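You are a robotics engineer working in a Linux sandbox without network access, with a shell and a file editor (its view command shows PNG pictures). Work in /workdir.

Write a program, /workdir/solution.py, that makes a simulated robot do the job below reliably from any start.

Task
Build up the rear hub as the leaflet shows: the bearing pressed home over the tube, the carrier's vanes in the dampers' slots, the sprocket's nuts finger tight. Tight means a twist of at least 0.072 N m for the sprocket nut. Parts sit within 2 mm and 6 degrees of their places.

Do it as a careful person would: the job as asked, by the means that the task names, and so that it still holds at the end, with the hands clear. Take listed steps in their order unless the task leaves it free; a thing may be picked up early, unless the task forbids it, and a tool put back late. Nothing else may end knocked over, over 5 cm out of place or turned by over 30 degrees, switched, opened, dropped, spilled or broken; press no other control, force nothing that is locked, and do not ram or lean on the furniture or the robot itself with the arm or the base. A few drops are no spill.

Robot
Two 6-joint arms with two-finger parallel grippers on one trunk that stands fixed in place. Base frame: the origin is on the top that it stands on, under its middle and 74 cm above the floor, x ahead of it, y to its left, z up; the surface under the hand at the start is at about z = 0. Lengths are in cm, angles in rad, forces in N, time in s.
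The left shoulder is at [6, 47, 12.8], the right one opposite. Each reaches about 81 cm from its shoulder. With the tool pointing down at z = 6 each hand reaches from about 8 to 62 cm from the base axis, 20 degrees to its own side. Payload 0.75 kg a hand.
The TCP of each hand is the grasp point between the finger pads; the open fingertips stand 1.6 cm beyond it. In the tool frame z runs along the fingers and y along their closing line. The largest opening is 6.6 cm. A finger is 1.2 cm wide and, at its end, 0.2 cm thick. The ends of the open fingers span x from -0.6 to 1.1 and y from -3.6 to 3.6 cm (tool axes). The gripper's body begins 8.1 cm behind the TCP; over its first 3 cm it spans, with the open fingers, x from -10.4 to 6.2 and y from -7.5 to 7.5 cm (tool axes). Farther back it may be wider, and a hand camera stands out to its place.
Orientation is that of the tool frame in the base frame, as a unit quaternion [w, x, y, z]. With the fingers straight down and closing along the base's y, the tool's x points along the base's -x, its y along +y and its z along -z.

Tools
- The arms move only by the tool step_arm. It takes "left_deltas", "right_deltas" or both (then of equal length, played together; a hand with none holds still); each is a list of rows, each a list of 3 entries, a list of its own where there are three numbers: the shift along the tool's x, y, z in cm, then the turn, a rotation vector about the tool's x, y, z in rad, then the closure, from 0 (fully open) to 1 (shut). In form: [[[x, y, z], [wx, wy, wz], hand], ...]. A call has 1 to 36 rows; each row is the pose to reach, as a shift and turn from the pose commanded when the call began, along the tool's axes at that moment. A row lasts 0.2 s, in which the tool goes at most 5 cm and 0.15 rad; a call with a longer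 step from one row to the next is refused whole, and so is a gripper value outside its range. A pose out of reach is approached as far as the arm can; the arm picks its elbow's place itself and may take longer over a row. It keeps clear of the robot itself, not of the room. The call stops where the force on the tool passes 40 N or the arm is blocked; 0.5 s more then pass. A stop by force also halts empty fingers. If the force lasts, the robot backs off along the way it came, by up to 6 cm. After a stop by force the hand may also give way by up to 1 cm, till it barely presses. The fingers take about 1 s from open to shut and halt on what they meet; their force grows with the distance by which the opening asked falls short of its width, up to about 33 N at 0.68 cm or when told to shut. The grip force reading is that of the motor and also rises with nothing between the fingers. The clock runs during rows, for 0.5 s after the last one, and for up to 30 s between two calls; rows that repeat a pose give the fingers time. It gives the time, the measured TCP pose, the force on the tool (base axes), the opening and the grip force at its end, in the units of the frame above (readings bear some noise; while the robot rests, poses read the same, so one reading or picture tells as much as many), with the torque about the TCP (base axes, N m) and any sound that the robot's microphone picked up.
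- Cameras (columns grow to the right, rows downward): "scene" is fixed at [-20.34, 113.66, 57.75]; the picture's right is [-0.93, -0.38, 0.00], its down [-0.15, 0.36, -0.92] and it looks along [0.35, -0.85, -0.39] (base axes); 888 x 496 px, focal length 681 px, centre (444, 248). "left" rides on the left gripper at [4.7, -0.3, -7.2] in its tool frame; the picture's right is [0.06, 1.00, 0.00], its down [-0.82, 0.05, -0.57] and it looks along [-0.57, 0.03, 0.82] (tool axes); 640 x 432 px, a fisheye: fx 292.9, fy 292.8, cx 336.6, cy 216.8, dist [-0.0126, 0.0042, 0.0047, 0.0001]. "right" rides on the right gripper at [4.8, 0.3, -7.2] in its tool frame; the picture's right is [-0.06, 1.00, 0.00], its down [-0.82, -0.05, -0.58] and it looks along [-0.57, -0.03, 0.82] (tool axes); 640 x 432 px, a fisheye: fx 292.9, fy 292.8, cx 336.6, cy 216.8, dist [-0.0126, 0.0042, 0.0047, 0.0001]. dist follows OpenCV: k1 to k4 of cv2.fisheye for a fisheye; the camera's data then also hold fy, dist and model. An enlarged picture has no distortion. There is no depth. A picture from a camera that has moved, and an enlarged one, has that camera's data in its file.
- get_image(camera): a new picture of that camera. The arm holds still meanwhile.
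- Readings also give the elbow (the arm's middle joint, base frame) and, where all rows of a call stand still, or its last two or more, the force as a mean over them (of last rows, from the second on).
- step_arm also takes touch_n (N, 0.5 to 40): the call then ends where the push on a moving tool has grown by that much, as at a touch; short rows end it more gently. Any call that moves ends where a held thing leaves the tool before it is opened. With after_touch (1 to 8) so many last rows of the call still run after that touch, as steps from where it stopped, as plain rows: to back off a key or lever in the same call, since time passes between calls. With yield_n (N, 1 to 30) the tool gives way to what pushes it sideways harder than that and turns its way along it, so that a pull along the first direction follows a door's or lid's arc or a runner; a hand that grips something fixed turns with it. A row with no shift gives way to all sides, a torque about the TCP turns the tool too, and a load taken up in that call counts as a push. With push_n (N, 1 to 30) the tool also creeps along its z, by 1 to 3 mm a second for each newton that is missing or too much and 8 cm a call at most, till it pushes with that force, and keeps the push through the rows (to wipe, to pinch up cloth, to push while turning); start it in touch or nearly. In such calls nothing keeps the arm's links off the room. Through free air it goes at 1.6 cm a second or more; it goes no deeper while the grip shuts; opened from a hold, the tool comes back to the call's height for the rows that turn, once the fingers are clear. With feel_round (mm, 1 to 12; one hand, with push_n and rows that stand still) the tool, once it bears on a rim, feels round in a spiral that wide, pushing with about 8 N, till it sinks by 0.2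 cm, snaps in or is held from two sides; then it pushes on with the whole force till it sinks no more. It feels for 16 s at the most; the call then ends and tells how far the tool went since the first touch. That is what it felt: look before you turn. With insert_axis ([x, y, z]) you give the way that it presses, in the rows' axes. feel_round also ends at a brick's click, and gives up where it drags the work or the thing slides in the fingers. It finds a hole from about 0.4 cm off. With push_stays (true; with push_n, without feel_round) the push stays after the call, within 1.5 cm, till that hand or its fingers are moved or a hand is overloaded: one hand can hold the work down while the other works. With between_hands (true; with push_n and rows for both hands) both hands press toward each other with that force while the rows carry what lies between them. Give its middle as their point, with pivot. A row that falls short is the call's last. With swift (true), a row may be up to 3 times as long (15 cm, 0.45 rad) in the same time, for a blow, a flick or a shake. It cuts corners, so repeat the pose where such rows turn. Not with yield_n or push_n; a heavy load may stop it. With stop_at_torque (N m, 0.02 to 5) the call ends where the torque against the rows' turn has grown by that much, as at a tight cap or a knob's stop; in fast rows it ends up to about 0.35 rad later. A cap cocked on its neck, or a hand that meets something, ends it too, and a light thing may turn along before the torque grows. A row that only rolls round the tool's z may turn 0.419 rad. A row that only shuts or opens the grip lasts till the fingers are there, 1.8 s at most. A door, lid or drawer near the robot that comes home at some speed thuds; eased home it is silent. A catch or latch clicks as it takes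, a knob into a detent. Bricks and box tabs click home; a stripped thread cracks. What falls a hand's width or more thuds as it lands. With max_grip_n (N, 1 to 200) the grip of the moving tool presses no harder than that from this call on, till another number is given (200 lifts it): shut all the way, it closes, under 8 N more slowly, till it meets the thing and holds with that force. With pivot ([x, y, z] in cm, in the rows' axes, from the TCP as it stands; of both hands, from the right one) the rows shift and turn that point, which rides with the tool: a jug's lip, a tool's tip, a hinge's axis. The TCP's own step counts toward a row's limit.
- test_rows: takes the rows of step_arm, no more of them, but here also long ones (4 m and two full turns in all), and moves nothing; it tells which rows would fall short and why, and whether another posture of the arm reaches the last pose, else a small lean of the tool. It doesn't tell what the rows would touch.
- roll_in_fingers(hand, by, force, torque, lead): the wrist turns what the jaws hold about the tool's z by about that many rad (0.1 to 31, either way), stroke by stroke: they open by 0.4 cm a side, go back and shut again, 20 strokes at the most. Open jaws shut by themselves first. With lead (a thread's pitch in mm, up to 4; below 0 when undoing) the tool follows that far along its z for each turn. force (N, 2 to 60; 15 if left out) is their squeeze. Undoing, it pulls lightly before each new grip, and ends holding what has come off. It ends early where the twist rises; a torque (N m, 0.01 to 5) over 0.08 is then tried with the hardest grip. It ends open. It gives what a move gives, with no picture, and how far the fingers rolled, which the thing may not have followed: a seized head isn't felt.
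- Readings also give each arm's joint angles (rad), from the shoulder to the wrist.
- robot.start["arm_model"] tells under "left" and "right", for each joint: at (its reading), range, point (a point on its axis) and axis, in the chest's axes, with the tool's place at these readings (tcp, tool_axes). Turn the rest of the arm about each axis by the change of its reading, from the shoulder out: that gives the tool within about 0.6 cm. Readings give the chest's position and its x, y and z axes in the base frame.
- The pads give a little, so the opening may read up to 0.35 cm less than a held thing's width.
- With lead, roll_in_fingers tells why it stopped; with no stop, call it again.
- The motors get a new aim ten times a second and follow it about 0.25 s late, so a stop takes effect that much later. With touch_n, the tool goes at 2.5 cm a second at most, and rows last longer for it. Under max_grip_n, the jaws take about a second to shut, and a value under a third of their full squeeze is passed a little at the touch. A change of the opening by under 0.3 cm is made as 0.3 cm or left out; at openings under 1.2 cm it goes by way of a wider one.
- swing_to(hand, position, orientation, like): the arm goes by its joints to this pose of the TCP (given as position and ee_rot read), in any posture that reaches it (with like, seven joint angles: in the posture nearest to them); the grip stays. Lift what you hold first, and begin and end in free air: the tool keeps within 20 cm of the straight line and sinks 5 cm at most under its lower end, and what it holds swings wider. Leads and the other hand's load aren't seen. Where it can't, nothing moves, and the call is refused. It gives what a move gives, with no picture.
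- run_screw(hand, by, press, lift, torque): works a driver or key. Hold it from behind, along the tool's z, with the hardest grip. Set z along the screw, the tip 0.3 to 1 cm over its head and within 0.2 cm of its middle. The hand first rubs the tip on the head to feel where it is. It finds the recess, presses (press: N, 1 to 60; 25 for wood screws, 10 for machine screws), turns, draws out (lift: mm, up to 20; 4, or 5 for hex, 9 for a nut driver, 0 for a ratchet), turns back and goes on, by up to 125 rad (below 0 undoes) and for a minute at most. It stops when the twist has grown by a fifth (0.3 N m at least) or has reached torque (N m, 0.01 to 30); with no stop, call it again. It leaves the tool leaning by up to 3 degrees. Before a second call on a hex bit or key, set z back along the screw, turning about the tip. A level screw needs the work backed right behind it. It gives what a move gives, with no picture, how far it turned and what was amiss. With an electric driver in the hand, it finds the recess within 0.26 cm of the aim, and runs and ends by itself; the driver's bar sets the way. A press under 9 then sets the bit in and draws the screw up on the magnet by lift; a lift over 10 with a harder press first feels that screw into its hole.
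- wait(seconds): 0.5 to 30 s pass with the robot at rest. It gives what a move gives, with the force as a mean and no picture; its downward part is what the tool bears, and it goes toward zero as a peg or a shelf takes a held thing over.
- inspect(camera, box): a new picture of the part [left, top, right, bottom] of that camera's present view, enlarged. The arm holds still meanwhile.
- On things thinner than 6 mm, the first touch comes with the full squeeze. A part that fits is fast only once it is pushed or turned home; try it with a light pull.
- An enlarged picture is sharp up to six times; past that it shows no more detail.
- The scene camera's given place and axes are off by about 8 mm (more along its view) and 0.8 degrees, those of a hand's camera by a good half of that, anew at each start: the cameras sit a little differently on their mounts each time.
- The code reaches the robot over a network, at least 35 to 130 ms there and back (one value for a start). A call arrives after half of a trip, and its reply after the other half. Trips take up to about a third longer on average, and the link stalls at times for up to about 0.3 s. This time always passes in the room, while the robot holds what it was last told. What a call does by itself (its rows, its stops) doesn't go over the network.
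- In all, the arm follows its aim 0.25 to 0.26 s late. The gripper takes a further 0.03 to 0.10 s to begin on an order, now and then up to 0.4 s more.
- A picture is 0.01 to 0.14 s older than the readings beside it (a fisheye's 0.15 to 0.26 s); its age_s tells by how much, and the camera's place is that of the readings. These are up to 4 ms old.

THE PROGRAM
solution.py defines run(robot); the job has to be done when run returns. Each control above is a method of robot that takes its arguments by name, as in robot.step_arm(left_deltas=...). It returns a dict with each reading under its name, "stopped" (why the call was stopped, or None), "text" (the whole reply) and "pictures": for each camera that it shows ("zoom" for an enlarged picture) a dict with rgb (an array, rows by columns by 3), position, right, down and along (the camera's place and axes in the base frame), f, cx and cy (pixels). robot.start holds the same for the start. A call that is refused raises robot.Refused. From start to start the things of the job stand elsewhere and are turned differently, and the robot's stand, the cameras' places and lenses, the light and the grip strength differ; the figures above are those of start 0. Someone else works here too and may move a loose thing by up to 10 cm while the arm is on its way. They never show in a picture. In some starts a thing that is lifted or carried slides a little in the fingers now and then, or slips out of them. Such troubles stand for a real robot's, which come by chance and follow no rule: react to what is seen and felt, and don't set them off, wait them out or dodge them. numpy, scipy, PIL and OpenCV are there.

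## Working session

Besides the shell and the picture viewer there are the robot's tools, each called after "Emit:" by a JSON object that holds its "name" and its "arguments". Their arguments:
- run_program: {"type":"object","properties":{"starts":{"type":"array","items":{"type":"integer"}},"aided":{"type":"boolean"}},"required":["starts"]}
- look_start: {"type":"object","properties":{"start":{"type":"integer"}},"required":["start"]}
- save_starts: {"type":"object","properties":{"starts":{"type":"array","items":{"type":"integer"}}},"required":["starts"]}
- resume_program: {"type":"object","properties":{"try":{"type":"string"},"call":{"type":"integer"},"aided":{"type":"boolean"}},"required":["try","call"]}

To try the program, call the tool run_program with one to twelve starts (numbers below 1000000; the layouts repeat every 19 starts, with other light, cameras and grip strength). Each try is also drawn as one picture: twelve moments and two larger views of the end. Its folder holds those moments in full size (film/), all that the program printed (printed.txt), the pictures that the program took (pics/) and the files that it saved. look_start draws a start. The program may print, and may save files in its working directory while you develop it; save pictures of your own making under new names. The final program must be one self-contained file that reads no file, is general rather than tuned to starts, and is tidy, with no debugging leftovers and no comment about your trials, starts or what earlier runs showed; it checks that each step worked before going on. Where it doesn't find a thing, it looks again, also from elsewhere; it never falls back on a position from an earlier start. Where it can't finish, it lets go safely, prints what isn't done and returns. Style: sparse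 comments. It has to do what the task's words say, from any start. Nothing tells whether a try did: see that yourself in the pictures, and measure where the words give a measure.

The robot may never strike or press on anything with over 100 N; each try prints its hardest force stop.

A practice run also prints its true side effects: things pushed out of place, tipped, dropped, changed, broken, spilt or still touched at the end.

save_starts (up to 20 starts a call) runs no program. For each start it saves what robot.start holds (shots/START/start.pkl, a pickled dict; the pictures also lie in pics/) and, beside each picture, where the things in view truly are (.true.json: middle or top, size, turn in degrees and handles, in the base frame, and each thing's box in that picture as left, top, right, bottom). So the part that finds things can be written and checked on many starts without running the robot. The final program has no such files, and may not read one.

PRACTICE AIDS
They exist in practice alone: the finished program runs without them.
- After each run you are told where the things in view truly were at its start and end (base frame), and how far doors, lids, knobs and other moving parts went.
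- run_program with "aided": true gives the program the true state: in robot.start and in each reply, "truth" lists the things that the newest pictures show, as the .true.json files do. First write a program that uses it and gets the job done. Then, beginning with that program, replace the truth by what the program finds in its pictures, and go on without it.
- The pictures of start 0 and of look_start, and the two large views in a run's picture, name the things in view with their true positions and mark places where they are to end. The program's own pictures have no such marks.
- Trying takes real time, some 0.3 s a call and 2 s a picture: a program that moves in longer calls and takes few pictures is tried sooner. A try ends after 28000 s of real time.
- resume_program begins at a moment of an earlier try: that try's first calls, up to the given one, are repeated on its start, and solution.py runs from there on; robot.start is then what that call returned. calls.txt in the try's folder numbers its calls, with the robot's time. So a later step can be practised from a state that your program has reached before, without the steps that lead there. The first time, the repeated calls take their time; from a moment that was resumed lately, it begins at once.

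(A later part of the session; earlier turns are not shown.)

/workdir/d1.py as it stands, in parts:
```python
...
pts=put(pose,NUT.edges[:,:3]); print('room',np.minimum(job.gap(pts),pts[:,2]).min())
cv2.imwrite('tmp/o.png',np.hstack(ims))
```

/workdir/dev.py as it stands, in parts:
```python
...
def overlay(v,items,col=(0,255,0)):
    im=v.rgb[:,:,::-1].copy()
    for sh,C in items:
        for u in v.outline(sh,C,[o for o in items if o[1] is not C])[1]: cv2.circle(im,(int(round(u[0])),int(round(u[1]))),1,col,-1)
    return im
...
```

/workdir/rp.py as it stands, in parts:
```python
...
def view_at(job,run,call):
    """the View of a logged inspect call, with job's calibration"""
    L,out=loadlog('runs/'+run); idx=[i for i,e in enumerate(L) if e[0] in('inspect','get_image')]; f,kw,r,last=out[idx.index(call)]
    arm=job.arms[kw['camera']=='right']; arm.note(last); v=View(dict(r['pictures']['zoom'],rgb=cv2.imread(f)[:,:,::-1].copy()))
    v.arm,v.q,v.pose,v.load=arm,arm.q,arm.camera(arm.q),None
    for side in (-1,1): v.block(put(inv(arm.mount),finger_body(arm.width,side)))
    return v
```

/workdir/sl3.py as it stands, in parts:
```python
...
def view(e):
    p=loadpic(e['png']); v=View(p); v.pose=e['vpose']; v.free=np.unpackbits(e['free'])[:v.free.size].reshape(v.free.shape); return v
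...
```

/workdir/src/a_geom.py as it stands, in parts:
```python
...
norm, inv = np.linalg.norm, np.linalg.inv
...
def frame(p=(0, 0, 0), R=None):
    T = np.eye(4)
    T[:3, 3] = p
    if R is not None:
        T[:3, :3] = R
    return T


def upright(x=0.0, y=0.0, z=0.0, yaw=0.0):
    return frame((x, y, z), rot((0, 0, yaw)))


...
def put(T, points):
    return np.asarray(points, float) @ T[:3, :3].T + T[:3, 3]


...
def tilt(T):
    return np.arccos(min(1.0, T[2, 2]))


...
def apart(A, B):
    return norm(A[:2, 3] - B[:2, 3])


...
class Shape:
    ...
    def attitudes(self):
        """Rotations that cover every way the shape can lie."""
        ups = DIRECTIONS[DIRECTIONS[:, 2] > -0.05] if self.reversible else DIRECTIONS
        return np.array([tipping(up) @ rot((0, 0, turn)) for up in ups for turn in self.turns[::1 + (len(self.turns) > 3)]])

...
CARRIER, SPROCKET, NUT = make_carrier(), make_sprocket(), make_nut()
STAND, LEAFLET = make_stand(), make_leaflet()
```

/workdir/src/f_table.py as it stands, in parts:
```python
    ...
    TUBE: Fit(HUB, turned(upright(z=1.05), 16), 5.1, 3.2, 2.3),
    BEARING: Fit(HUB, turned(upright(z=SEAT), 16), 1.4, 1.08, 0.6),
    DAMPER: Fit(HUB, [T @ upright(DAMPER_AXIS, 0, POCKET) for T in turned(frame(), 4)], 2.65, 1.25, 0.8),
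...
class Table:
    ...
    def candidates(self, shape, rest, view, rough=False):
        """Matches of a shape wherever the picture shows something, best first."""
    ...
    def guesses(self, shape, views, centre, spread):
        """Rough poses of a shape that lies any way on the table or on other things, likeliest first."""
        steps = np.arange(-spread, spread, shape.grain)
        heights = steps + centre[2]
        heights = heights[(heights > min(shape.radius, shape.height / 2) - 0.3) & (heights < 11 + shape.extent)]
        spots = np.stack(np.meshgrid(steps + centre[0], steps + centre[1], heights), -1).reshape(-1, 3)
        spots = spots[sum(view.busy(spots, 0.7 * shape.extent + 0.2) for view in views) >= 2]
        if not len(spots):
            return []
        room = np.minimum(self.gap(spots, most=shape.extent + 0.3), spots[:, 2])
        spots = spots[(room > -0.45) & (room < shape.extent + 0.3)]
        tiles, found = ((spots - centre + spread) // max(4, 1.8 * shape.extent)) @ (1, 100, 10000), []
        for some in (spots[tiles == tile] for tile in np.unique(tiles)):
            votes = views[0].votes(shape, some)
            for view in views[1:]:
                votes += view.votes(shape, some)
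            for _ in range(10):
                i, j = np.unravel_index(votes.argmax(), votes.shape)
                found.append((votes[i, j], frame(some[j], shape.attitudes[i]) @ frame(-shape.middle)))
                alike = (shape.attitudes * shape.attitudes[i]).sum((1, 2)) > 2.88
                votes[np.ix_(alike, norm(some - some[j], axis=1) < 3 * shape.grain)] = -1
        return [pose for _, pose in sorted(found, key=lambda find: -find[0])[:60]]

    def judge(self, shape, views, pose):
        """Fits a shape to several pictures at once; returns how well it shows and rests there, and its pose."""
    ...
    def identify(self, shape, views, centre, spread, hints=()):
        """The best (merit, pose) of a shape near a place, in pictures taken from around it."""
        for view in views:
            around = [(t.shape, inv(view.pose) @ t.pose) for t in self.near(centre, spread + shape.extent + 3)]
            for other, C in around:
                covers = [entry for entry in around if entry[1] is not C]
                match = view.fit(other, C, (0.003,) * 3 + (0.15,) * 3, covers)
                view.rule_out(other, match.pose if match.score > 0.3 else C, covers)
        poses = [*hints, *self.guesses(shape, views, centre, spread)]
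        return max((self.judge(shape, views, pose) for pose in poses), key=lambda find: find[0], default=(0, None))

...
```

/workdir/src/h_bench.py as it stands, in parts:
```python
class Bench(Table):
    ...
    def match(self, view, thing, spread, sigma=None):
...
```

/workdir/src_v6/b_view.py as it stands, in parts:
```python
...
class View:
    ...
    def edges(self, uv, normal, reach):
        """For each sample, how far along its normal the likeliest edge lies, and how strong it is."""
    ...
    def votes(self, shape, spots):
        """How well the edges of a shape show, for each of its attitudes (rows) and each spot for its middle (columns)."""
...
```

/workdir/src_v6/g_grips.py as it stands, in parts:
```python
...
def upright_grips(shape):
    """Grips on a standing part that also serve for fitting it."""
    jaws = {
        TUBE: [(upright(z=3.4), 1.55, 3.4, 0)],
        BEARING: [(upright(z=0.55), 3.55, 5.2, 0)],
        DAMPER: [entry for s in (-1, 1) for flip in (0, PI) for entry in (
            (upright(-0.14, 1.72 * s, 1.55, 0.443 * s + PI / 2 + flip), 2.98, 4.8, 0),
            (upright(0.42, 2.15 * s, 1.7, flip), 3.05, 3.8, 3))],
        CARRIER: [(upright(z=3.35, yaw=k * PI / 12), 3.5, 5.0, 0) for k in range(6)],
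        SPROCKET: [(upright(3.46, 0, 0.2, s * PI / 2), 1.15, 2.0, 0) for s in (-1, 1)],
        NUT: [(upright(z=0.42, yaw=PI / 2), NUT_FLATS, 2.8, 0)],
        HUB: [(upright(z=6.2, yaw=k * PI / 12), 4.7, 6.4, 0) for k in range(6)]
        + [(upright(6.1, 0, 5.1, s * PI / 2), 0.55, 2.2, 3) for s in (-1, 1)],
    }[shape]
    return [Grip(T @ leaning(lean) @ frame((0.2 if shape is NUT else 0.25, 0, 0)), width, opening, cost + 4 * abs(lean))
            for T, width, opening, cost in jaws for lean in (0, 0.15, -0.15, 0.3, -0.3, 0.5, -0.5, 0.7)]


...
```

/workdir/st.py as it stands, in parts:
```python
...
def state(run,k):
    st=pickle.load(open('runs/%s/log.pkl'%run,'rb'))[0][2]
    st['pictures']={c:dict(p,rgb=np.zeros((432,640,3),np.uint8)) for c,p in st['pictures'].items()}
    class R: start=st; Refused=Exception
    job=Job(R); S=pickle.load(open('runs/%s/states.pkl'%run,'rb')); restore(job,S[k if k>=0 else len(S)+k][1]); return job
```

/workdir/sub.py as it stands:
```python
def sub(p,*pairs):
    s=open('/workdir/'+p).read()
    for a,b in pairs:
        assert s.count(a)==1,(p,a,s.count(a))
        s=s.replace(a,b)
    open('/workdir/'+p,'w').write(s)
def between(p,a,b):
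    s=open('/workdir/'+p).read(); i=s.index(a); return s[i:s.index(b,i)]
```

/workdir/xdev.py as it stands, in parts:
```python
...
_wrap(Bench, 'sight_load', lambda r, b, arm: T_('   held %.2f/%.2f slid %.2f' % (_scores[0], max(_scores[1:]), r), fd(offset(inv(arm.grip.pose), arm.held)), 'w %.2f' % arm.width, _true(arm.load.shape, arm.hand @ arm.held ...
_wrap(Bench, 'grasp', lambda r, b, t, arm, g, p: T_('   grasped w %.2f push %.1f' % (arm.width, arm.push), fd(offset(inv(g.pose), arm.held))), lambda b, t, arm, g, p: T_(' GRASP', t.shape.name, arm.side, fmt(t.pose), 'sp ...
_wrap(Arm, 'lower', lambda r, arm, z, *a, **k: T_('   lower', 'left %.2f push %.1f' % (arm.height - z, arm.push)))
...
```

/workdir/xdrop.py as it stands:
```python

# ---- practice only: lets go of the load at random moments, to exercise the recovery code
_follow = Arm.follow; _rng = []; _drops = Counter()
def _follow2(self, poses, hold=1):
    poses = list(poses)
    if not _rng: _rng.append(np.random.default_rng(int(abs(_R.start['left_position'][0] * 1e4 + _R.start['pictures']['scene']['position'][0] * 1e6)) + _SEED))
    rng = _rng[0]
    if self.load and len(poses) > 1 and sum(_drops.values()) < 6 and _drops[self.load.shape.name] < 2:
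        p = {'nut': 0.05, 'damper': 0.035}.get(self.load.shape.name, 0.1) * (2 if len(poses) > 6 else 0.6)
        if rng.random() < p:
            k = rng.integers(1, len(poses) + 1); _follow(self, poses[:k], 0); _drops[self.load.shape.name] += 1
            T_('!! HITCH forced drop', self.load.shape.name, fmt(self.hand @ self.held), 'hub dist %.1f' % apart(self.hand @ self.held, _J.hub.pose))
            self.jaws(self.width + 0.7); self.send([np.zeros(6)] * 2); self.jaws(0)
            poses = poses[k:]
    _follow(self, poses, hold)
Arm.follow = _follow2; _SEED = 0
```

```bash
cd /workdir && grep -n -B7 -A3 "another grip\|cannot be put in" runs/036_start261/trace.txt runs/036_start255/trace.txt | cut -c14-210 | head -60
```

```text
t261/trace.txt-219- 565    roll 5.24 q5 2.84 z 8.90 Mz 0.01 w 1.20 [-0.4, -0.1, 0.9] 
t261/trace.txt-220- 569    roll 5.24 q5 -0.69 z 8.87 Mz -0.14 w 1.20 [-0.2, -0.7, 1.5] : the torque grew by the amount a
t261/trace.txt-221- 570    roll 0.07 q5 -0.66 z 8.87 Mz 0.12 w 1.20 [-0.1, -0.4, 1.4] 
t261/trace.txt-222- 571    roll 0.07 q5 -0.60 z 8.87 Mz 0.24 w 1.22 [-0.8, 2.5, -0.1] 
t261/trace.txt-223- 573 STEP 12 fit_nut [3] t 999
t261/trace.txt-224- 573  GRASP nut right (39.19 -13.79 0.00 | 41.9 tilt 0.0) span 47 cost 0.0 q5 -0.5 w 1.20/2.8 tilt 0
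t261/trace.txt-225- 576    match r nut 0.71 n123 [0.05 -0.11 23.96 deg | 1.50 -0.61 0.03] true d(0.2 0.3) z[0.0, 1.1] yaw 1 tilt 0
t261/trace.txt:226: 576 !! HITCH the nut needs another grip
t261/trace.txt-227- 577    lane (array([22.427, -2.247]), array([22.427, -2.247])) []
t261/trace.txt-228- 577  GRASP nut right (40.72 -13.24 0.03 | 65.8 tilt 0.0) span 48 cost 0.0 q5 -1.9 w 1.20/2.8 tilt 0
t261/trace.txt-229- 579    match r nut 0.78 n126 [0.54 -0.21 0.15 deg | 0.01 -0.04 -0.02] true d(0.1 0.4) z[0.0, 1.1] yaw 1 tilt 0

t261/trace.txt-251- 636    roll 5.24 q5 2.84 z 8.81 Mz 0.01 w 1.20 [0.4, 0.3, 0.9] 
t261/trace.txt-252- 640    roll 5.24 q5 -0.90 z 8.75 Mz -0.19 w 1.22 [0.1, 0.1, 0.8] ): the torque grew by the amount 
t261/trace.txt-253- 641    roll 0.07 q5 -0.88 z 8.75 Mz 0.09 w 1.20 [-0.5, 0.2, 1.2] 
t261/trace.txt-254- 642    roll 0.07 q5 -0.82 z 8.75 Mz 0.22 w 1.22 [-0.3, 0.4, 0.8] 
t261/trace.txt-255- 644 STEP 13 fit_nut [4] t 1145
t261/trace.txt-256- 644  GRASP nut right (40.11 -3.29 0.00 | 25.6 tilt 0.0) span 55 cost 0.0 q5 -2.2 w 1.20/2.8 tilt 0
t261/trace.txt-257- 646    match r nut 0.73 n130 [0.29 0.61 -48.63 deg | 0.98 0.47 0.03] true d(0.1 0.3) z[0.0, 1.1] yaw 1 tilt 0
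t261/trace.txt:258: 646 !! HITCH the nut needs another grip
t261/trace.txt-259- 647    lane (array([22.425, -2.436]), array([22.425, -2.436])) []
t261/trace.txt-260- 647  GRASP nut left (40.78 -2.45 0.03 | -23.0 tilt 0.0) span 60 cost 1.2 q5 -0.0 w 1.20/2.8 tilt 17
t261/trace.txt-261- 651    match l nut 0.70 n122 [-0.08 0.13 -0.07 deg | -0.02 0.05 0.06] true d(0.1 0.3) z[0.0, 1.1] yaw 1 tilt 0

t255/trace.txt-321- 821 STEP 13 fit_nut [4] t 1346
t255/trace.txt-322- 821  GRASP nut left (18.32 9.25 0.00 | 20.4 tilt 0.0) span 40 cost 0.6 q5 -0.1 w 1.20/2.8 tilt 9
t255/trace.txt-323- 823    match l nut 0.68 n127 [-0.41 0.03 0.06 deg | -0.01 -0.00 0.05] true d(0.4 0.2) z[0.0, 1.1] yaw 0 tilt 0
t255/trace.txt-324- 830    lower left -0.04 push 0.5
t255/trace.txt-325- 831    grasped w 1.20 push 5.0 [0.00 0.00 0.00 deg | -0.00 -0.02 0.05]
t255/trace.txt-326- 834    held 0.04/0.65 slid 0.13 [-0.83 -0.22 0.16 deg | 0.01 -0.12 0.12] w 1.20 true d(0.6 0.3) z[12.8, 13.9] yaw 1 tilt 0
t255/trace.txt-327- 835    match l sprocket 0.73 n249 [-0.06 -0.04 -0.72 deg | 0.02 0.12 0.04] true d(0.6 0.3) z[7.7, 8.3] yaw 1 tilt 0
t255/trace.txt:328: 835 !! HITCH the nut cannot be put in from this grip
t255/trace.txt-329- 835    lane (array([26.719, -2.347]), array([26., -1.])) []
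t255/trace.txt-330- 835  SET DOWN nut
t255/trace.txt-331- 837    held 0.06/0.64 slid 0.01 [-0.79 -0.23 0.16 deg | 0.01 -0.12 0.12] w 1.20 true d(0.3 0.2) z[2.6, 3.6] yaw 0 tilt 1
```

```bash
cd /workdir && cat st.py rp.py pic.py && sed -n 312,323p runs/036_start256/calls.txt | cut -c1-150 && sed -n 412,421p runs/036_start256/calls.txt | cut -c1-150; awk '$1>=419 && $1<=500' runs/036_start256/trace.txt | cut -c1-190 | head -20
```

```text
from dev import *
SH={s.name:s for s in (HUB,TUBE,BEARING,DAMPER,CARRIER,SPROCKET,NUT,STAND)}
def restore(job,blob):
    S=pickle.loads(blob); job.leaflet=S['leaflet']
    for a,d in zip(job.arms,S['arms']): a.__dict__.update(d)
    job.things=[]
    for d in S['things']:
        t=Thing(SH[d['shape']]); t.__dict__.update({k:v for k,v in d.items() if k!='shape'}); job.things.append(t)
    job.hub,job.carrier,job.sprocket=job.things[:3]
def state(run,k):
    st=pickle.load(open('runs/%s/log.pkl'%run,'rb'))[0][2]
    st['pictures']={c:dict(p,rgb=np.zeros((432,640,3),np.uint8)) for c,p in st['pictures'].items()}
    class R: start=st; Refused=Exception
    job=Job(R); S=pickle.load(open('runs/%s/states.pkl'%run,'rb')); restore(job,S[k if k>=0 else len(S)+k][1]); return job
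from dev import *
class Replay:
    Refused=type('Refused',(Exception,),{})
    def __init__(s,run):
        d='runs/'+run; s.L,out=loadlog(d); s.files=[o[0] for o in out]; s.k=0; s.n=0
        s.start=dict(s.L[0][2]); s.start['pictures']={c:dict(p,rgb=cv2.imread('%s/pics/000_%s.png'%(d,c))[:,:,::-1].copy() if os.path.exists('%s/pics/000_%s.png'%(d,c)) else np.zeros((432,640,3),np.uint8)) for c,p in s.start['pictures'].items()}
    def __getattr__(s,name):
        def call(**kw):
            s.n+=1; n,_,r=s.L[s.n]
            if n!=name: raise StopIteration('diverged at %d'%s.n)
            r=dict(r)
            if n in('inspect','get_image'):
                r['pictures']={c:dict(p,rgb=cv2.imread(s.files[s.k])[:,:,::-1].copy()) for c,p in r['pictures'].items()}; s.k+=1
            return r
        return call
def view_at(job,run,call):
    """the View of a logged inspect call, with job's calibration"""
    L,out=loadlog('runs/'+run); idx=[i for i,e in enumerate(L) if e[0] in('inspect','get_image')]; f,kw,r,last=out[idx.index(call)]
    arm=job.arms[kw['camera']=='right']; arm.note(last); v=View(dict(r['pictures']['zoom'],rgb=cv2.imread(f)[:,:,::-1].copy()))
    v.arm,v.q,v.pose,v.load=arm,arm.q,arm.camera(arm.q),None
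    for side in (-1,1): v.block(put(inv(arm.mount),finger_body(arm.width,side)))
    return v
# pic.py RUN call... -> paths of the pictures taken at these calls
import sys,pickle,glob,os
def paths(run):
    L=pickle.load(open(run+'/log.pkl','rb'));fs=sorted(f for f in glob.glob(run+'/pics/*.png') if not os.path.basename(f).startswith('000'));fs.sort(key=lambda f:int(os.path.basename(f).split('_')[0]))
    return dict(zip([i for i,l in enumerate(L) if l[0] in('inspect','get_image')],fs))
if __name__=='__main__':
    P=paths(sys.argv[1]); print(' '.join(P[int(c)] for c in sys.argv[2:]))
312 481.5 s step_arm
313 482.5 s step_arm
314 483.5 s step_arm
315 484.7 s step_arm
316 488.3 s step_arm
317 488.4 s inspect
318 493.0 s step_arm
319 493.1 s inspect
320 497.8 s step_arm
321 497.8 s inspect
322 508.5 s step_arm
323 508.6 s inspect
412 660.8 s step_arm
413 662.0 s step_arm
414 666.6 s step_arm
415 666.7 s inspect
416 671.4 s step_arm
417 671.5 s inspect
418 676.1 s step_arm
419 676.2 s inspect
420 685.8 s step_arm
421 685.9 s inspect
 419    identify sprocket 3 [44.9 28.6  4. ] 12.0 -> 0.07 ('(55.95 19.76 6.27 | 22.3 tilt 65.0)', 'true d(-11.4 9.3) z[0.0, 0.6] yaw 38 tilt 0')
 456    stock 18 missing ['sprocket']
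 463    identify sprocket 3 [45. 30.  2.] 12.0 -> -0.05 ('(44.36 25.13 6.73 | 11.4 tilt 64.8)', 'true d(0.1 3.9) z[0.0, 0.6] yaw -41 tilt 0')
 469    identify sprocket 3 [35. 30.  2.] 12.0 -> -0.09 ('(43.20 24.94 6.54 | 54.1 tilt 63.0)', 'true d(1.2 4.1) z[0.0, 0.6] yaw 6 tilt 0')
 475    identify sprocket 3 [45. 20.  2.] 12.0 -> 0.59 ('(44.71 28.67 0.04 | 60.4 tilt 0.3)', 'true d(-0.2 0.1) z[0.0, 0.6] yaw -0 tilt 0')
 481    identify sprocket 3 [44.7 28.7  0.3] 1.9 -> 0.58 ('(44.70 28.71 -0.02 | 60.4 tilt 0.1)', 'true d(-0.2 0.1) z[0.0, 0.6] yaw -0 tilt 0')
 481    FIND sprocket   (44.70 28.71 0.00 | 60.4 tilt 0.0)
 481    lane (array([23.482, -0.644]), array([23.482, -0.644])) []
 481  GRASP sprocket left (44.70 28.71 0.00 | 60.4 tilt 0.0) span 43 cost 0.0 q5 -0.0 w 1.15/2.0 tilt 0
 483    match l sprocket 0.85 n366 [0.04 0.03 0.05 deg | 0.00 0.00 -0.04] true d(-0.2 0.1) z[0.0, 0.6] yaw -0 tilt 0
 489    lower left -0.05 push 1.3
 490    grasped w 1.15 push 2.4 [0.00 0.00 0.00 deg | 0.00 0.03 0.14]
 493    held 0.72/0.72 slid 0.33 [0.68 -0.62 1.22 deg | 0.03 -0.06 0.05] w 1.15 true d(-0.2 0.0) z[12.4, 13.2] yaw 0 tilt 0
 494    match l carrier 0.75 n153 [0.10 0.04 -0.65 deg | -0.02 0.08 0.10] true d(-0.2 0.1) z[5.4, 10.0] yaw 0 tilt 0
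 498    held 0.73/0.73 slid 0.04 [0.78 -0.81 1.30 deg | 0.03 -0.06 0.06] w 1.15 true d(-0.2 0.1) z[10.4, 11.0] yaw 0 tilt 0
```

```bash
cd /workdir && cat > d3.py <<'EOF'
from st import *
from rp import view_at
run='036_start256'; job=state(run,9)
print([ (t.shape.name,t.fitted) for t in job.things])
vs=[view_at(job,run,c) for c in (415,417,419)]
job.sprocket.known=False
T=upright(44.71,28.67,0.0,np.radians(60.4))
print('judge truth',job.judge(SPROCKET,vs,T)[0])
G=job.guesses(SPROCKET,vs,np.array([44.9,28.6,4]),12)
for k,P in enumerate(G):
    d=norm(put(P,SPROCKET.middle)-put(T,SPROCKET.middle))
    if d<3 or k<5: print(k,np.round(put(P,SPROCKET.middle),1),'tilt %.0f'%np.degrees(tilt(P)),'d %.1f'%d,'%.2f'%job.judge(SPROCKET,vs,P)[0])
ims=[overlay(v,[(SPROCKET,inv(v.pose)@T)]) for v in vs]
cv2.imwrite('tmp/o.png',np.hstack(ims))
EOF
python3 d3.py
```

```text
[('hub', True), ('carrier', True), ('sprocket', False), ('tube', True), ('bearing', True), ('damper', True), ('nut', False), ('damper', True), ('nut', False), ('damper', True), ('nut', False), ('damper', True), ('nut', False), ('stand', False)]
judge truth 0.585279539010949
0 [43.  21.7  1.3] tilt 74 d 7.3 -2.23
1 [43.9 22.5  3.8] tilt 74 d 7.1 -1.73
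2 [41.4 21.7  3.8] tilt 74 d 8.5 -1.75
3 [43.9 20.8  0.5] tilt 74 d 7.9 -3.43
4 [43.9 22.5  3.8] tilt 74 d 7.1 -1.59
```

View /workdir/tmp/o.png

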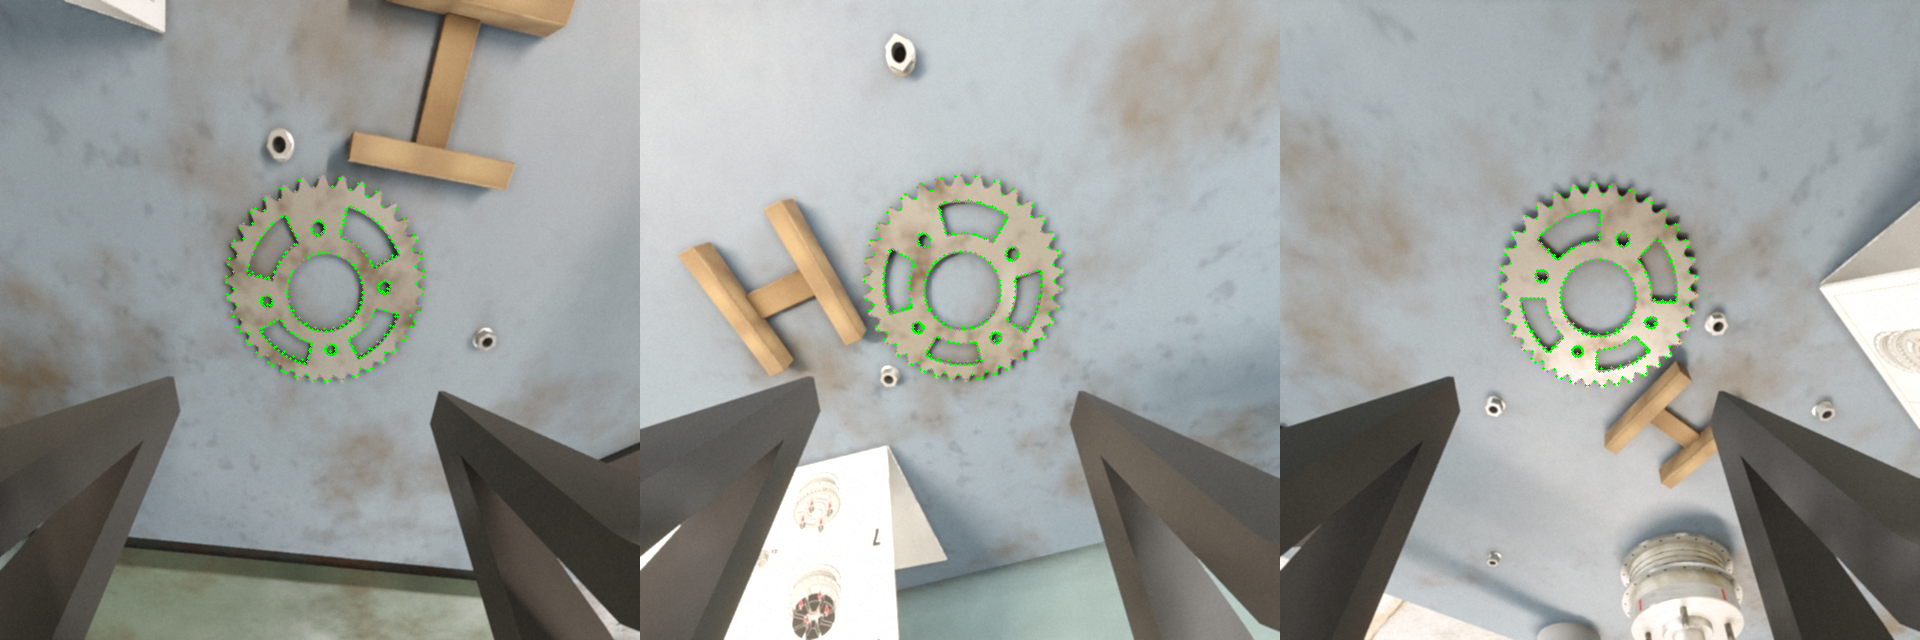

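```bash
cd /workdir && cat > /tmp/e2.py <<'EOF'
from sub import *
sub('src/f_table.py',
("        tiles, found = ((spots - centre + spread) // max(4, 1.8 * shape.extent)) @ (1, 100, 10000), []\n",
 "        tiles, found = ((spots - centre + spread) // max(4, 1.8 * shape.extent)) @ (1, 100, 10000), []\n        depths = (shape.attitudes[:, 2] @ (shape.middle - shape.edges[::4, :3]).T).max(1)\n"),
("            for _ in range(10):\n                i, j = np.unravel","            votes[depths[:, None] > some[:, 2] + 0.3 + shape.grain] = -1\n            for _ in range(10):\n                i, j = np.unravel"),
("        poses = [*hints, *self.guesses(shape, views, centre, spread)]\n",
 "        standing = [view.pose @ match.pose for view in views[:1] for rest in (0, STAND.height)\n                    for match in self.candidates(shape, rest, view)[:2]]\n        poses = [*hints, *standing, *self.guesses(shape, views, centre, spread)]\n"))
EOF
PYTHONPATH=. python3 /tmp/e2.py && python3 d3.py && time timeout 560 python3 ev.py > tmp/ev.txt; grep -c OK tmp/ev.txt; grep BAD tmp/ev.txt; wc -l tmp/ev.txt
```

```text
[('hub', True), ('carrier', True), ('sprocket', False), ('tube', True), ('bearing', True), ('damper', True), ('nut', False), ('damper', True), ('nut', False), ('damper', True), ('nut', False), ('damper', True), ('nut', False), ('stand', False)]
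judge truth 0.585279539010949
0 [43.  23.4  6.4] tilt 74 d 8.2 -0.30
1 [41.4 22.5  5.5] tilt 68 d 8.7 -0.94
2 [44.7 23.4  6.4] tilt 68 d 8.1 -0.09
3 [43.9 22.5  5.5] tilt 68 d 8.1 -0.86
4 [45.6 24.2  8.9] tilt 68 d 9.7 -0.49
12 [44.7 29.3  1.3] tilt 20 d 1.2 0.58
17 [44.7 28.4  1.3] tilt 9 d 1.0 0.58
50
nut 241:3 BAD good -9.00 x0 bad 0.47(24.9cm 174deg) far 0.47 t172 10s
nut 246:4 BAD good -9.00 x0 bad 0.25(0.2cm 175deg) far -9.00 t91 9s
52 tmp/ev.txt
real	4m55.186s
user	9m21.771s
sys	0m15.370s
```

```bash
cd /workdir && cat > /tmp/e3.py <<'EOF'
from sub import *
sub('src/f_table.py',
("        poses = [*hints, *standing, *self.guesses(shape, views, centre, spread)]\n",
 "        poses = [*hints, *(T for T in standing if apart(T, frame(centre)) < spread), *self.guesses(shape, views, centre, spread)]\n"))
EOF
PYTHONPATH=. python3 /tmp/e3.py && python3 ev.py 241 246 | cut -c1-120; awk '$1>=236 && $1<=352' runs/036_start258/trace.txt | cut -c1-190 | head -60
```

```text
 237    match r hub 0.83 n439 [0.16 0.30 -0.08 deg | 0.00 0.03 0.04] true d(-0.9 0.0) z[0.0, 7.1] yaw 0 tilt 0
 237    identify tube 3 [35.  0.  2.] 12.0 -> 0.34 ('(23.62 -1.17 1.31 | 0.7 tilt 7.0)', 'true d(-0.7 0.0) z[1.0, 5.8] yaw 0 tilt 0')
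 243    identify tube 3 [23.9 -1.1  3.7] 0.9 -> 0.50 ('(24.16 -1.08 6.01 | 0.6 tilt 178.6)', 'true d(-0.9 -0.1) z[1.0, 5.8] yaw 0 tilt 0')
 243    FIND tube  fitted (24.01 -1.00 1.20 | 4.6 tilt 0.0)
 243 STEP 2 insert ['bearing'] t 0
 243  GRASP bearing right (39.85 -37.79 0.00 | 0.0 tilt 0.0) span 35 cost 0.0 q5 -0.1 w 3.55/5.2 tilt 0
 245    match r bearing 0.78 n173 [0.01 0.30 0.00 deg | -0.01 0.06 -0.02] true d(-0.7 0.0) z[0.0, 1.2] yaw 0 tilt 0
 250    lower left -0.04 push 0.7
 251    grasped w 3.56 push 4.4 [0.00 0.00 0.00 deg | 0.13 0.00 0.14]
 254    held 0.11/0.70 slid 0.08 [0.19 0.49 -0.00 deg | 0.07 0.00 0.17] w 3.56 true d(-1.0 0.0) z[9.8, 11.1] yaw 0 tilt 1
 255    match r hub 0.73 n307 [0.08 0.16 -0.02 deg | 0.10 -0.02 -0.03] true d(-1.0 0.0) z[0.0, 7.1] yaw 0 tilt 0
 260    held 0.12/0.70 slid 0.01 [0.34 0.47 -0.01 deg | 0.07 0.01 0.18] w 3.56 true d(-1.0 0.0) z[7.6, 8.8] yaw 0 tilt 1
 263    lower left 0.31 push 5.3
 263    let go (24.11 -0.99 6.89 | 71.8 tilt 0.4) hand tilt 1
 266    match r bearing 0.27 n164 [0.08 0.10 0.01 deg | -0.06 -0.05 0.19] true d(-1.1 0.1) z[6.1, 8.2] yaw 0 tilt 11
 266 !! HITCH the bearing is not in its seat
 266  LOOK FOR bearing
 272    match r hub 0.76 n490 [-0.06 0.37 -0.04 deg | -0.07 -0.05 -0.00] true d(-1.0 0.1) z[0.0, 7.1] yaw 0 tilt 0
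 272    identify bearing 3 [24.1 -1.   4. ] 12.0 -> 0.33 ('(24.11 -1.04 6.70 | -1.5 tilt 8.0)', 'true d(-1.0 0.1) z[6.1, 8.2] yaw 0 tilt 11')
 278    identify bearing 3 [24.1 -1.1  7.3] 0.8 -> 0.43 ('(24.13 -0.96 6.68 | -0.7 tilt 11.3)', 'true d(-1.0 0.1) z[6.1, 8.2] yaw 0 tilt 11')
 278    FIND bearing askew  (24.13 -0.96 6.68 | -0.7 tilt 11.3)
 278  PRESS PEAK bearing (24.13 -0.96 6.68 | -0.7 tilt 11.3)
 280    match r bearing 0.82 n162 [-0.26 -0.48 -0.00 deg | 0.02 0.01 -0.06] true d(-1.0 0.0) z[6.1, 8.2] yaw 0 tilt 11
 286    lower left 1.07 push 6.8
 287    bear 16 z 7.81 [1.7, 2.5, 7.4]  
 288    bear 0 z 7.71 [0.0, -0.5, 1.6]  
 289  LOOK FOR bearing
 295    match r hub 0.74 n486 [-0.01 0.31 0.01 deg | 0.03 0.04 -0.02] true d(-1.0 0.0) z[0.0, 7.1] yaw 0 tilt 0
 295    identify bearing 3 [24.1 -1.   4. ] 12.0 -> 0.35 ('(24.06 -1.14 6.72 | -1.3 tilt 11.7)', 'true d(-0.9 0.0) z[6.2, 8.0] yaw 0 tilt 10')
 301    identify bearing 3 [24.1 -1.   7.3] 0.8 -> 0.44 ('(24.07 -1.12 6.70 | 0.1 tilt 10.7)', 'true d(-0.9 0.0) z[6.2, 8.0] yaw 0 tilt 10')
 301    FIND bearing askew  (24.07 -1.12 6.70 | 0.1 tilt 10.7)
 301  PRESS PEAK bearing (24.07 -1.12 6.70 | 0.1 tilt 10.7)
 303    match r bearing 0.79 n137 [0.66 -0.21 0.00 deg | 0.01 0.07 -0.11] true d(-0.9 -0.0) z[6.2, 8.0] yaw 0 tilt 10
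 309    lower left 1.07 push 7.4
 310    bear 16 z 7.96 [-1.3, -0.1, 8.6]  
 311    bear 0 z 8.13 [-0.2, -2.2, -0.7]  
 312  LOOK FOR bearing
 318    match r hub 0.73 n489 [-0.02 0.35 0.12 deg | -0.05 -0.01 0.00] true d(-0.9 0.0) z[0.0, 7.1] yaw 0 tilt 0
 318    identify bearing 3 [24.1 -1.   4. ] 12.0 -> 0.34 ('(24.08 -1.04 6.67 | 0.1 tilt 6.6)', 'true d(-0.9 0.1) z[6.2, 8.0] yaw 0 tilt 9')
 324    identify bearing 3 [24.1 -1.1  7.3] 0.8 -> 0.42 ('(24.05 -0.99 6.61 | -0.8 tilt 9.1)', 'true d(-0.9 0.0) z[6.2, 8.0] yaw 0 tilt 9')
 324    FIND bearing askew  (24.05 -0.99 6.61 | -0.8 tilt 9.1)
 324  PRESS PEAK bearing (24.05 -0.99 6.61 | -0.8 tilt 9.1)
 326    match r bearing 0.76 n174 [-0.14 0.47 -0.00 deg | 0.01 0.01 -0.02] true d(-0.9 0.0) z[6.2, 8.0] yaw 0 tilt 9
 333    lower left 0.99 push 4.3
 334    bear 16 z 7.29 [0.2, 1.0, 5.5]  
 335    bear 0 z 7.29 [0.6, 0.3, 2.8]  
 336  LOOK FOR bearing
 342    match r hub 0.77 n489 [-0.05 0.31 -0.08 deg | 0.02 -0.02 -0.00] true d(-1.0 0.1) z[0.0, 7.1] yaw 0 tilt 0
 342    identify bearing 3 [24.1 -1.   4. ] 12.0 -> 0.31 ('(24.08 -1.18 6.21 | -175.5 tilt 6.8)', 'true d(-1.0 0.1) z[6.0, 7.2] yaw 0 tilt 0')
 348    identify bearing 3 [24.1 -1.1  6.8] 0.8 -> 0.45 ('(24.11 -0.99 6.14 | -175.4 tilt 0.5)', 'true d(-1.0 -0.0) z[6.0, 7.2] yaw 0 tilt 0')
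 348    FIND bearing  fitted (24.05 -1.06 5.95 | 4.6 tilt 0.0)
 348 STEP 3 press_bearing [] t 0
 350    match r hub 0.77 n360 [0.05 0.18 -0.11 deg | 0.07 0.03 0.03] true d(-1.0 0.0) z[0.0, 7.1] yaw 1 tilt 0
```

```bash
cd /workdir && for f in runs/03[3-6]_*/trace.txt; do python3 - "$f" <<'EOF'
import sys,re
L=open(sys.argv[1]).read().split('\n'); i=[k for k,l in enumerate(L) if "STEP 2 insert" in l]; j=[k for k,l in enumerate(L) if "STEP 3" in l]
if i and j:
    S=L[i[0]:j[0]]
    g=[l for l in S if 'let go' in l]; h=[l for l in S if ' held ' in l]; lo=[l for l in S if 'lower left' in l]
    print(sys.argv[1][5:17], re.findall(r'\| (\S+ \S+ \S+)\]',h[-1]) if h else '', re.findall(r'z\[.*?\]',h[-1]) if h else '', lo[-1].split('lower')[1] if lo else '', re.findall(r'let go \(\S+ \S+ (\S+)',g[-1]) if g else '', [l.split('HITCH')[1][:40] for l in S if 'HITCH' in l], 'feel' if any('feel' in l for l in S) else '')
EOF
done; grep -h "HITCH" runs/03[3-5]_*/trace.txt | sed 's/.*HITCH//; s/[0-9.]\+/N/g' | cut -c1-70 | sort | uniq -c | sort -rn
```

```text
034_start228 ['0.12 -0.00 0.08'] ['z[7.5, 8.7]']  left 0.26 push 6.1 ['6.57'] [] 
034_start234 ['0.07 -0.00 0.06'] ['z[7.0, 8.3]']  left 0.28 push 11.1 ['6.53'] [] 
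034_start238 [] []  left 0.12 push 6.8 ['6.43'] [' the bearing is not in its seat', ' the fingers have not got the bearing', ' the fingers have not got the bearing', ' the bearing is out of reach', ' the bearing is out of reach', ' the bearing is out of reach', ' the bearing is out of reach', ' the bearing is out of reach', ' the bearing is out of reach', ' the bearing is out of reach', ' the bearing is out of reach', ' the bearing is out of reach', ' the bearing is out of reach', ' the bearing is out of reach'] feel
034_start239 ['-0.05 -0.00 0.06'] ['z[7.1, 8.4]']  left 0.21 push 7.0 ['6.62'] [' the bearing is not where it was'] 
034_start240 ['-0.01 0.00 0.03'] ['z[7.0, 8.3]']  left 0.14 push 9.1 ['6.46'] [' the bearing does not go in', ' the bearing cannot be put in from this '] feel
034_start241 ['0.20 -0.01 0.23'] ['z[7.1, 8.4]']  left 0.50 push 5.4 ['6.70'] [] feel
034_start242 [] []  left 0.54 push 7.1 ['6.63'] [] feel
034_start243 ['-0.14 0.01 0.16'] ['z[7.6, 8.8]']  left 0.05 push 1.0 ['6.70'] [' the bearing is not in its seat', ' the fingers have not got the bearing', ' the fingers have not got the bearing', ' the bearing is out of reach', ' the bearing is out of reach', ' the bearing is out of reach', ' the bearing is out of reach', ' the bearing is out of reach', ' the bearing is out of reach', ' the bearing is out of reach', ' the bearing is out of reach', ' the bearing is out of reach', ' the bearing is out of reach', ' the bearing is out of reach'] feel
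034_start244 ['-0.10 -0.01 0.15'] ['z[7.4, 8.6]']  left 0.32 push 10.0 ['6.57'] [] 
034_start245 ['0.05 -0.00 0.08'] ['z[7.3, 8.5]']  left 0.32 push 12.9 ['6.48'] [] 
034_start246 [] []  left 0.53 push 7.4 ['6.62'] [] feel
035_start229 [] []  left 0.53 push 5.8 ['6.54'] [] feel
035_start231 ['-0.03 -0.01 0.23'] ['z[7.5, 8.7]']  left 0.46 push 6.0 ['6.90'] [] 
035_start233 ['-0.21 -0.03 0.24'] ['z[7.6, 8.9]']  left 0.30 push 7.7 ['6.94'] [] 
035_start235 ['0.03 -0.01 0.16'] ['z[7.4, 8.6]']  left 0.35 push 8.7 ['6.84'] [' the bearing needs another grip'] 
035_start236 ['0.08 -0.00 0.07'] ['z[7.1, 8.3]']  left 0.34 push 7.0 ['6.80'] [] 
035_start237 ['-0.06 0.00 0.03'] ['z[7.1, 8.4]']  left 0.17 push 9.2 ['6.40'] [] 
035_start238 ['-0.05 -0.00 0.07'] ['z[7.7, 8.9]']  left 0.14 push 8.8 ['6.55'] [] 
035_start239 ['0.03 0.02 0.00'] ['z[7.5, 8.7]']  left 0.02 push 5.0 ['6.62'] [] 
035_start240 ['-0.08 -0.01 -0.00'] ['z[7.1, 8.4]']  left 0.02 push 3.6 ['6.46'] [] 
035_start242 ['-0.09 0.01 0.02'] ['z[7.6, 8.8]']  left 0.09 push 9.3 ['6.60'] [' the bearing slipped out of the fingers'] 
035_start243 ['-0.06 0.01 0.06'] ['z[7.6, 8.8]']  left 0.23 push 10.2 ['6.68'] [] 
035_start246 ['-0.05 -0.00 0.17'] ['z[7.1, 8.4]']  left 0.25 push 7.0 ['6.71'] [] 
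036_start247 ['-0.05 -0.01 0.04'] ['z[7.5, 8.7]']  left 0.12 push 7.6 ['6.59'] [] 
036_start249 ['0.15 -0.01 0.00'] ['z[7.6, 8.9]']  left 0.06 push 6.5 ['6.45'] [' forced drop bearing (14.28 10.38 1.66 |', ' the bearing slipped out of the fingers'] 
036_start251 ['-0.04 -0.01 -0.02'] ['z[7.5, 8.8]']  left 0.10 push 4.2 ['6.34'] [] 
036_start252 ['-0.12 -0.04 0.12'] ['z[7.6, 8.9]']  left 0.21 push 11.8 ['6.81'] [] 
036_start253 ['0.05 -0.01 0.09'] ['z[7.5, 8.8]']  left 0.18 push 5.3 ['6.62'] [] 
036_start254 ['-0.02 -0.00 0.08'] ['z[10.6, 11.8]']  left 0.07 push 1.2  [' forced drop bearing (20.08 -0.48 9.11 |', ' the bearing slipped out of the fingers'] 
036_start255 ['-0.08 0.01 0.13'] ['z[7.1, 8.4]']  left 0.19 push 7.7 ['6.69'] [] 
036_start256 ['0.06 -0.01 0.06'] ['z[7.0, 8.2]']  left 0.21 push 10.8 ['6.43'] [] 
036_start258 ['0.07 0.01 0.18'] ['z[7.6, 8.8]']  left 0.99 push 4.3 ['6.89'] [' the bearing is not in its seat'] 
036_start259 ['-0.22 0.00 0.06'] ['z[7.1, 8.4]']  left 0.10 push 7.9 ['6.56'] [' forced drop bearing (12.11 -19.66 1.00 ', ' the bearing slipped out of the fingers'] 
036_start260 ['-0.13 -0.01 -0.05'] ['z[7.0, 8.2]']  left 0.33 push 7.8 ['6.77'] [' forced drop bearing (22.81 -13.13 3.93 ', ' the bearing slipped out of the fingers'] 
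036_start261 ['-0.08 0.01 -0.01'] ['z[7.5, 8.7]']  left 0.04 push -0.2 ['6.52'] [' the bearing is not where it was'] 
     22  the bearing is out of reach
     14  the nut is out of reach
      8  the damper is not in its seat
      6  the fingers have not got the bearing
      5  the bearing is not where it was
      4  the damper is not where it was
      3  the nut slipped out of the fingers
      3  the hand does not get to its place
      3  the fingers have not got the nut
      2  the nut sits badly in the fingers
      2  the bearing slipped out of the fingers
      2  the bearing is not in its seat
      2  stopped in row N (left hand): the held thing left the tool; the comma
      1  the tube slipped out of the fingers
      1  the nut is not where it was
      1  the nut cannot be put in from this grip
      1  the hub is not where it was
      1  the fingers have slipped off the nut
      1  the fingers have not got the damper
      1  the damper slipped out of the fingers
      1  the bearing needs another grip
      1  the bearing does not go in
      1  the bearing cannot be put in from this grip
      1  stopped in row N (left hand): the force on the tool passed its limit 
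```

```bash
cd /workdir && cat > /tmp/e4.py <<'EOF'
from sub import *
sub('src/g_grips.py',("BEARING: [(upright(z=0.55), 3.55, 5.2, 0)]","BEARING: [(upright(z=0.7), 3.55, 5.2, 0)]"))
sub('src/f_table.py',("1.4, 1.08, 0.6)","1.4, 1.03, 0.45)"))
sub('xdrop.py',("_SEED = 0","_SEED = 1"))
EOF
PYTHONPATH=. python3 /tmp/e4.py && ./mk.sh devrobot.py xdev.py xdrop.py && cat xdev.py | head -120; python3 ev.py nut | cut -c1-110
```

```text
# ---- trace (dev only)
import traceback as _tb
NAME = {'tube': 'tube', 'bearing': 'bearing', 'damper': 'damper', 'carrier': 'carrier', 'sprocket': 'rear sprocket', 'nut': 'nut', 'hub': 'hub'}
_R = None; _F = None; _J = None
def T_(*a): print('%4d' % _R.n, *a, file=_F, flush=True)
def _true(shape, near):
    L = _R.things(NAME.get(shape.name.split()[-1], '?')) if _R.last_truth else []
    if not L: return 'unseen'
    t = min(L, key=lambda t: norm(np.array(t['centre']) - near[:3, 3]))
    d = np.array(t['centre'][:2]) - near[:2, 3]
    return 'true d(%.1f %.1f) z%s yaw %.0f tilt %s' % (*d, t['foot_top_z'], np.degrees(wrap(np.radians(t['yaw']) - heading(near), 2 * PI / shape.fold)) if shape.fold else 0, t['tilt'])
def _wrap(cls, name, after=None, before=None):
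    old = getattr(cls, name)
    def new(self, *a, **k):
        if before: before(self, *a, **k)
        r = old(self, *a, **k)
        if after: after(r, self, *a, **k)
        return r
    setattr(cls, name, new)
_init = Hitch.__init__
def _hitch(self, *a): _init(self, *a); T_('!! HITCH', str(a[0])[:170])
Hitch.__init__ = _hitch
_wrap(Bench, 'match', lambda m, b, v, t, *a: T_('   match', v.arm.side[0], t.shape.name, '%.2f n%d' % (m.score, m.samples), fd(offset(t.pose, v.pose @ m.pose)), _true(t.shape, v.pose @ m.pose @ frame(t.shape.middle))))
_fit = View.fit; _scores = []
def _fit2(self, *a, **k): m = _fit(self, *a, **k); _scores.append(m.score); del _scores[:-60]; return m
View.fit = _fit2
_wrap(Bench, 'sight_load', lambda r, b, arm: T_('   held %.2f/%.2f slid %.2f' % (_scores[0], max(_scores[1:]), r), fd(offset(inv(arm.grip.pose), arm.held)), 'w %.2f' % arm.width, _true(arm.load.shape, arm.hand @ arm.held @ frame(arm.load.shape.middle))), lambda *a: _scores.clear())
_wrap(Bench, 'grasp', lambda r, b, t, arm, g, p: T_('   grasped w %.2f push %.1f' % (arm.width, arm.push), fd(offset(inv(g.pose), arm.held))), lambda b, t, arm, g, p: T_(' GRASP', t.shape.name, arm.side, fmt(t.pose), 'span %.0f cost %.1f q5 %.1f w %.2f/%.1f tilt %.0f' % (arm.span(t.pose), g.cost, arm.links.joints(p @ g.pose)[5], g.width, g.opening, np.degrees(tilt(p @ g.pose)))))
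_wrap(Arm, 'lower', lambda r, arm, z, *a, **k: T_('   lower', 'left %.2f push %.1f' % (arm.height - z, arm.push)))
_wrap(Arm, 'bear', lambda r, arm, f, n: T_('   bear', f, 'z %.2f' % arm.height, _R.log[-1][2][arm.side + '_contact_force'], arm.sounds, (arm.stopped or '')[:90]))
_wrap(Arm, 'roll', lambda r, arm, a, p, **k: ('stop_at_torque' in k or 0 < a < 0.2) and T_('   roll %.2f q5 %.2f z %.2f Mz %.2f w %.2f' % (a, arm.q[5], arm.height, arm.twist, arm.width), _R.log[-1][2][arm.side + '_contact_force'], (arm.stopped or '')[29:62]))
_wrap(Arm, 'feel_round', lambda r, arm: T_('   feel z %.2f' % arm.height, (arm.stopped or '')[29:110]))
_wrap(Bench, 'set_down', None, lambda b, arm, lane=None: T_(' SET DOWN', arm.load.shape.name))
_wrap(Table, 'identify', lambda r, b, sh, views, c, spread, *a: T_('   identify', sh.name, len(views), c.round(1), '%.1f -> %.2f' % (spread, r[0]), r[1] is not None and (fmt(r[1]), _true(sh, r[1] @ frame(sh.middle)))))
_wrap(Table, 'note_find', lambda r, b, t, p: T_('   FIND', t.shape.name, 'askew' * t.askew, 'fitted' * t.fitted, fmt(t.pose)))
_wrap(Bench, 'let_go', None, lambda b, arm, rest: T_('   let go', fmt(arm.hand @ arm.held), 'hand tilt %.0f' % np.degrees(tilt(arm.hand))))
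_wrap(Bench, 'look_for', None, lambda b, ts: T_(' LOOK FOR', ts[0].shape.name))
_wrap(Table, 'take_stock', lambda r, b, views: T_('   stock', len(views), 'missing', [t.shape.name for t in b.things if not t.known]))
_wrap(Job, 'hub_lane', lambda r, b: T_('   lane', r[0], [t.shape.name for t in r[1]]))
_wrap(Job, 'survey', lambda r, b: T_('   found', ' '.join('%s(%.0f,%.0f)' % (t.shape.name[:3], *t.xy) for t in b.things if t.known), [np.degrees(a.zero).round(1).tolist() for a in b.arms]))
def _state(b): return _pk.dumps({k: v for k, v in b.__dict__.items() if k in ('leaflet', 'doubted')} | dict(arms=[{k: v for k, v in a.__dict__.items() if k not in ('robot', 'lens', 'links', 'load', 'grip', 'finger_matches')} for a in b.arms], things=[dict(t.__dict__, shape=t.shape.name) for t in b.things], doubted=[]))
_states = {}
def _step(b, step, *a):
    global _J
    _J = b; _states[len(_states)] = (_R.n, _state(b)); _pk.dump(_states, open('states.pkl', 'wb')); T_('STEP', len(_states) - 1, step.__name__, [getattr(x, 'name', x) for x in a], 't %.0f' % _R.log[-1][2].get('clock', 0))
_wrap(Job, 'attempt', None, _step)
_wrap(Job, 'press_peak', None, lambda b, t: T_(' PRESS PEAK', t.shape.name, fmt(t.pose)))
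_wrap(Job, 'carrier_play', lambda r, b: T_('   PLAY', fd(r)))
_wrap(Arm, 'drag', lambda r, arm, g: T_('   dragged', fd(offset(arm.hand, g))), lambda arm, g: T_('   drag', fd(offset(arm.hand, g))))
_run = run
def run(robot):
    global _R, _F
    _R = Rec(robot); _F = open('trace.txt', 'w')
    try: _run(_R)
    except Exception: print(_tb.format_exc()[-900:])
    finally:
        _R.save(); print('calls', _R.n, 'hitches', sum('HITCH' in l for l in open('trace.txt')))
nut 240:4 OK  good 0.42 x1 bad -9.00(0.0cm 0deg) far -9.00 t5 9s
nut 241:3 OK  good 0.45 x1 bad -9.00(0.0cm 0deg) far -9.00 t172 10s
nut 242:3 OK  good 0.42 x1 bad -9.00(0.0cm 0deg) far -9.00 t3 10s
nut 243:4 OK  good 0.29 x1 bad -9.00(0.0cm 0deg) far -9.00 t97 10s
nut 244:3 OK  good 0.37 x1 bad -9.00(0.0cm 0deg) far -9.00 t97 10s
nut 245:0 OK  good 0.26 x1 bad -9.00(0.0cm 0deg) far -9.00 t86 12s
nut 245:1 OK  good 0.40 x1 bad -9.00(0.0cm 0deg) far -9.00 t28 13s
nut 245:2 OK  good 0.45 x1 bad -9.00(0.0cm 0deg) far -9.00 t0 13s
nut 245:5 OK  good 0.38 x1 bad -9.00(0.0cm 0deg) far -9.00 t1 15s
nut 246:4 BAD good -9.00 x0 bad 0.25(0.2cm 175deg) far -9.00 t91 8s
nut 248:0 OK  good 0.41 x1 bad -9.00(0.0cm 0deg) far -9.00 t1 14s
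nut 248:1 OK  good 0.36 x1 bad -9.00(0.0cm 0deg) far -9.00 t90 15s
nut 248:2 OK  good 0.37 x1 bad -9.00(0.0cm 0deg) far -9.00 t11 14s
nut 257:4 OK  good 0.48 x1 bad -9.00(0.0cm 0deg) far -9.00 t1 9s
```

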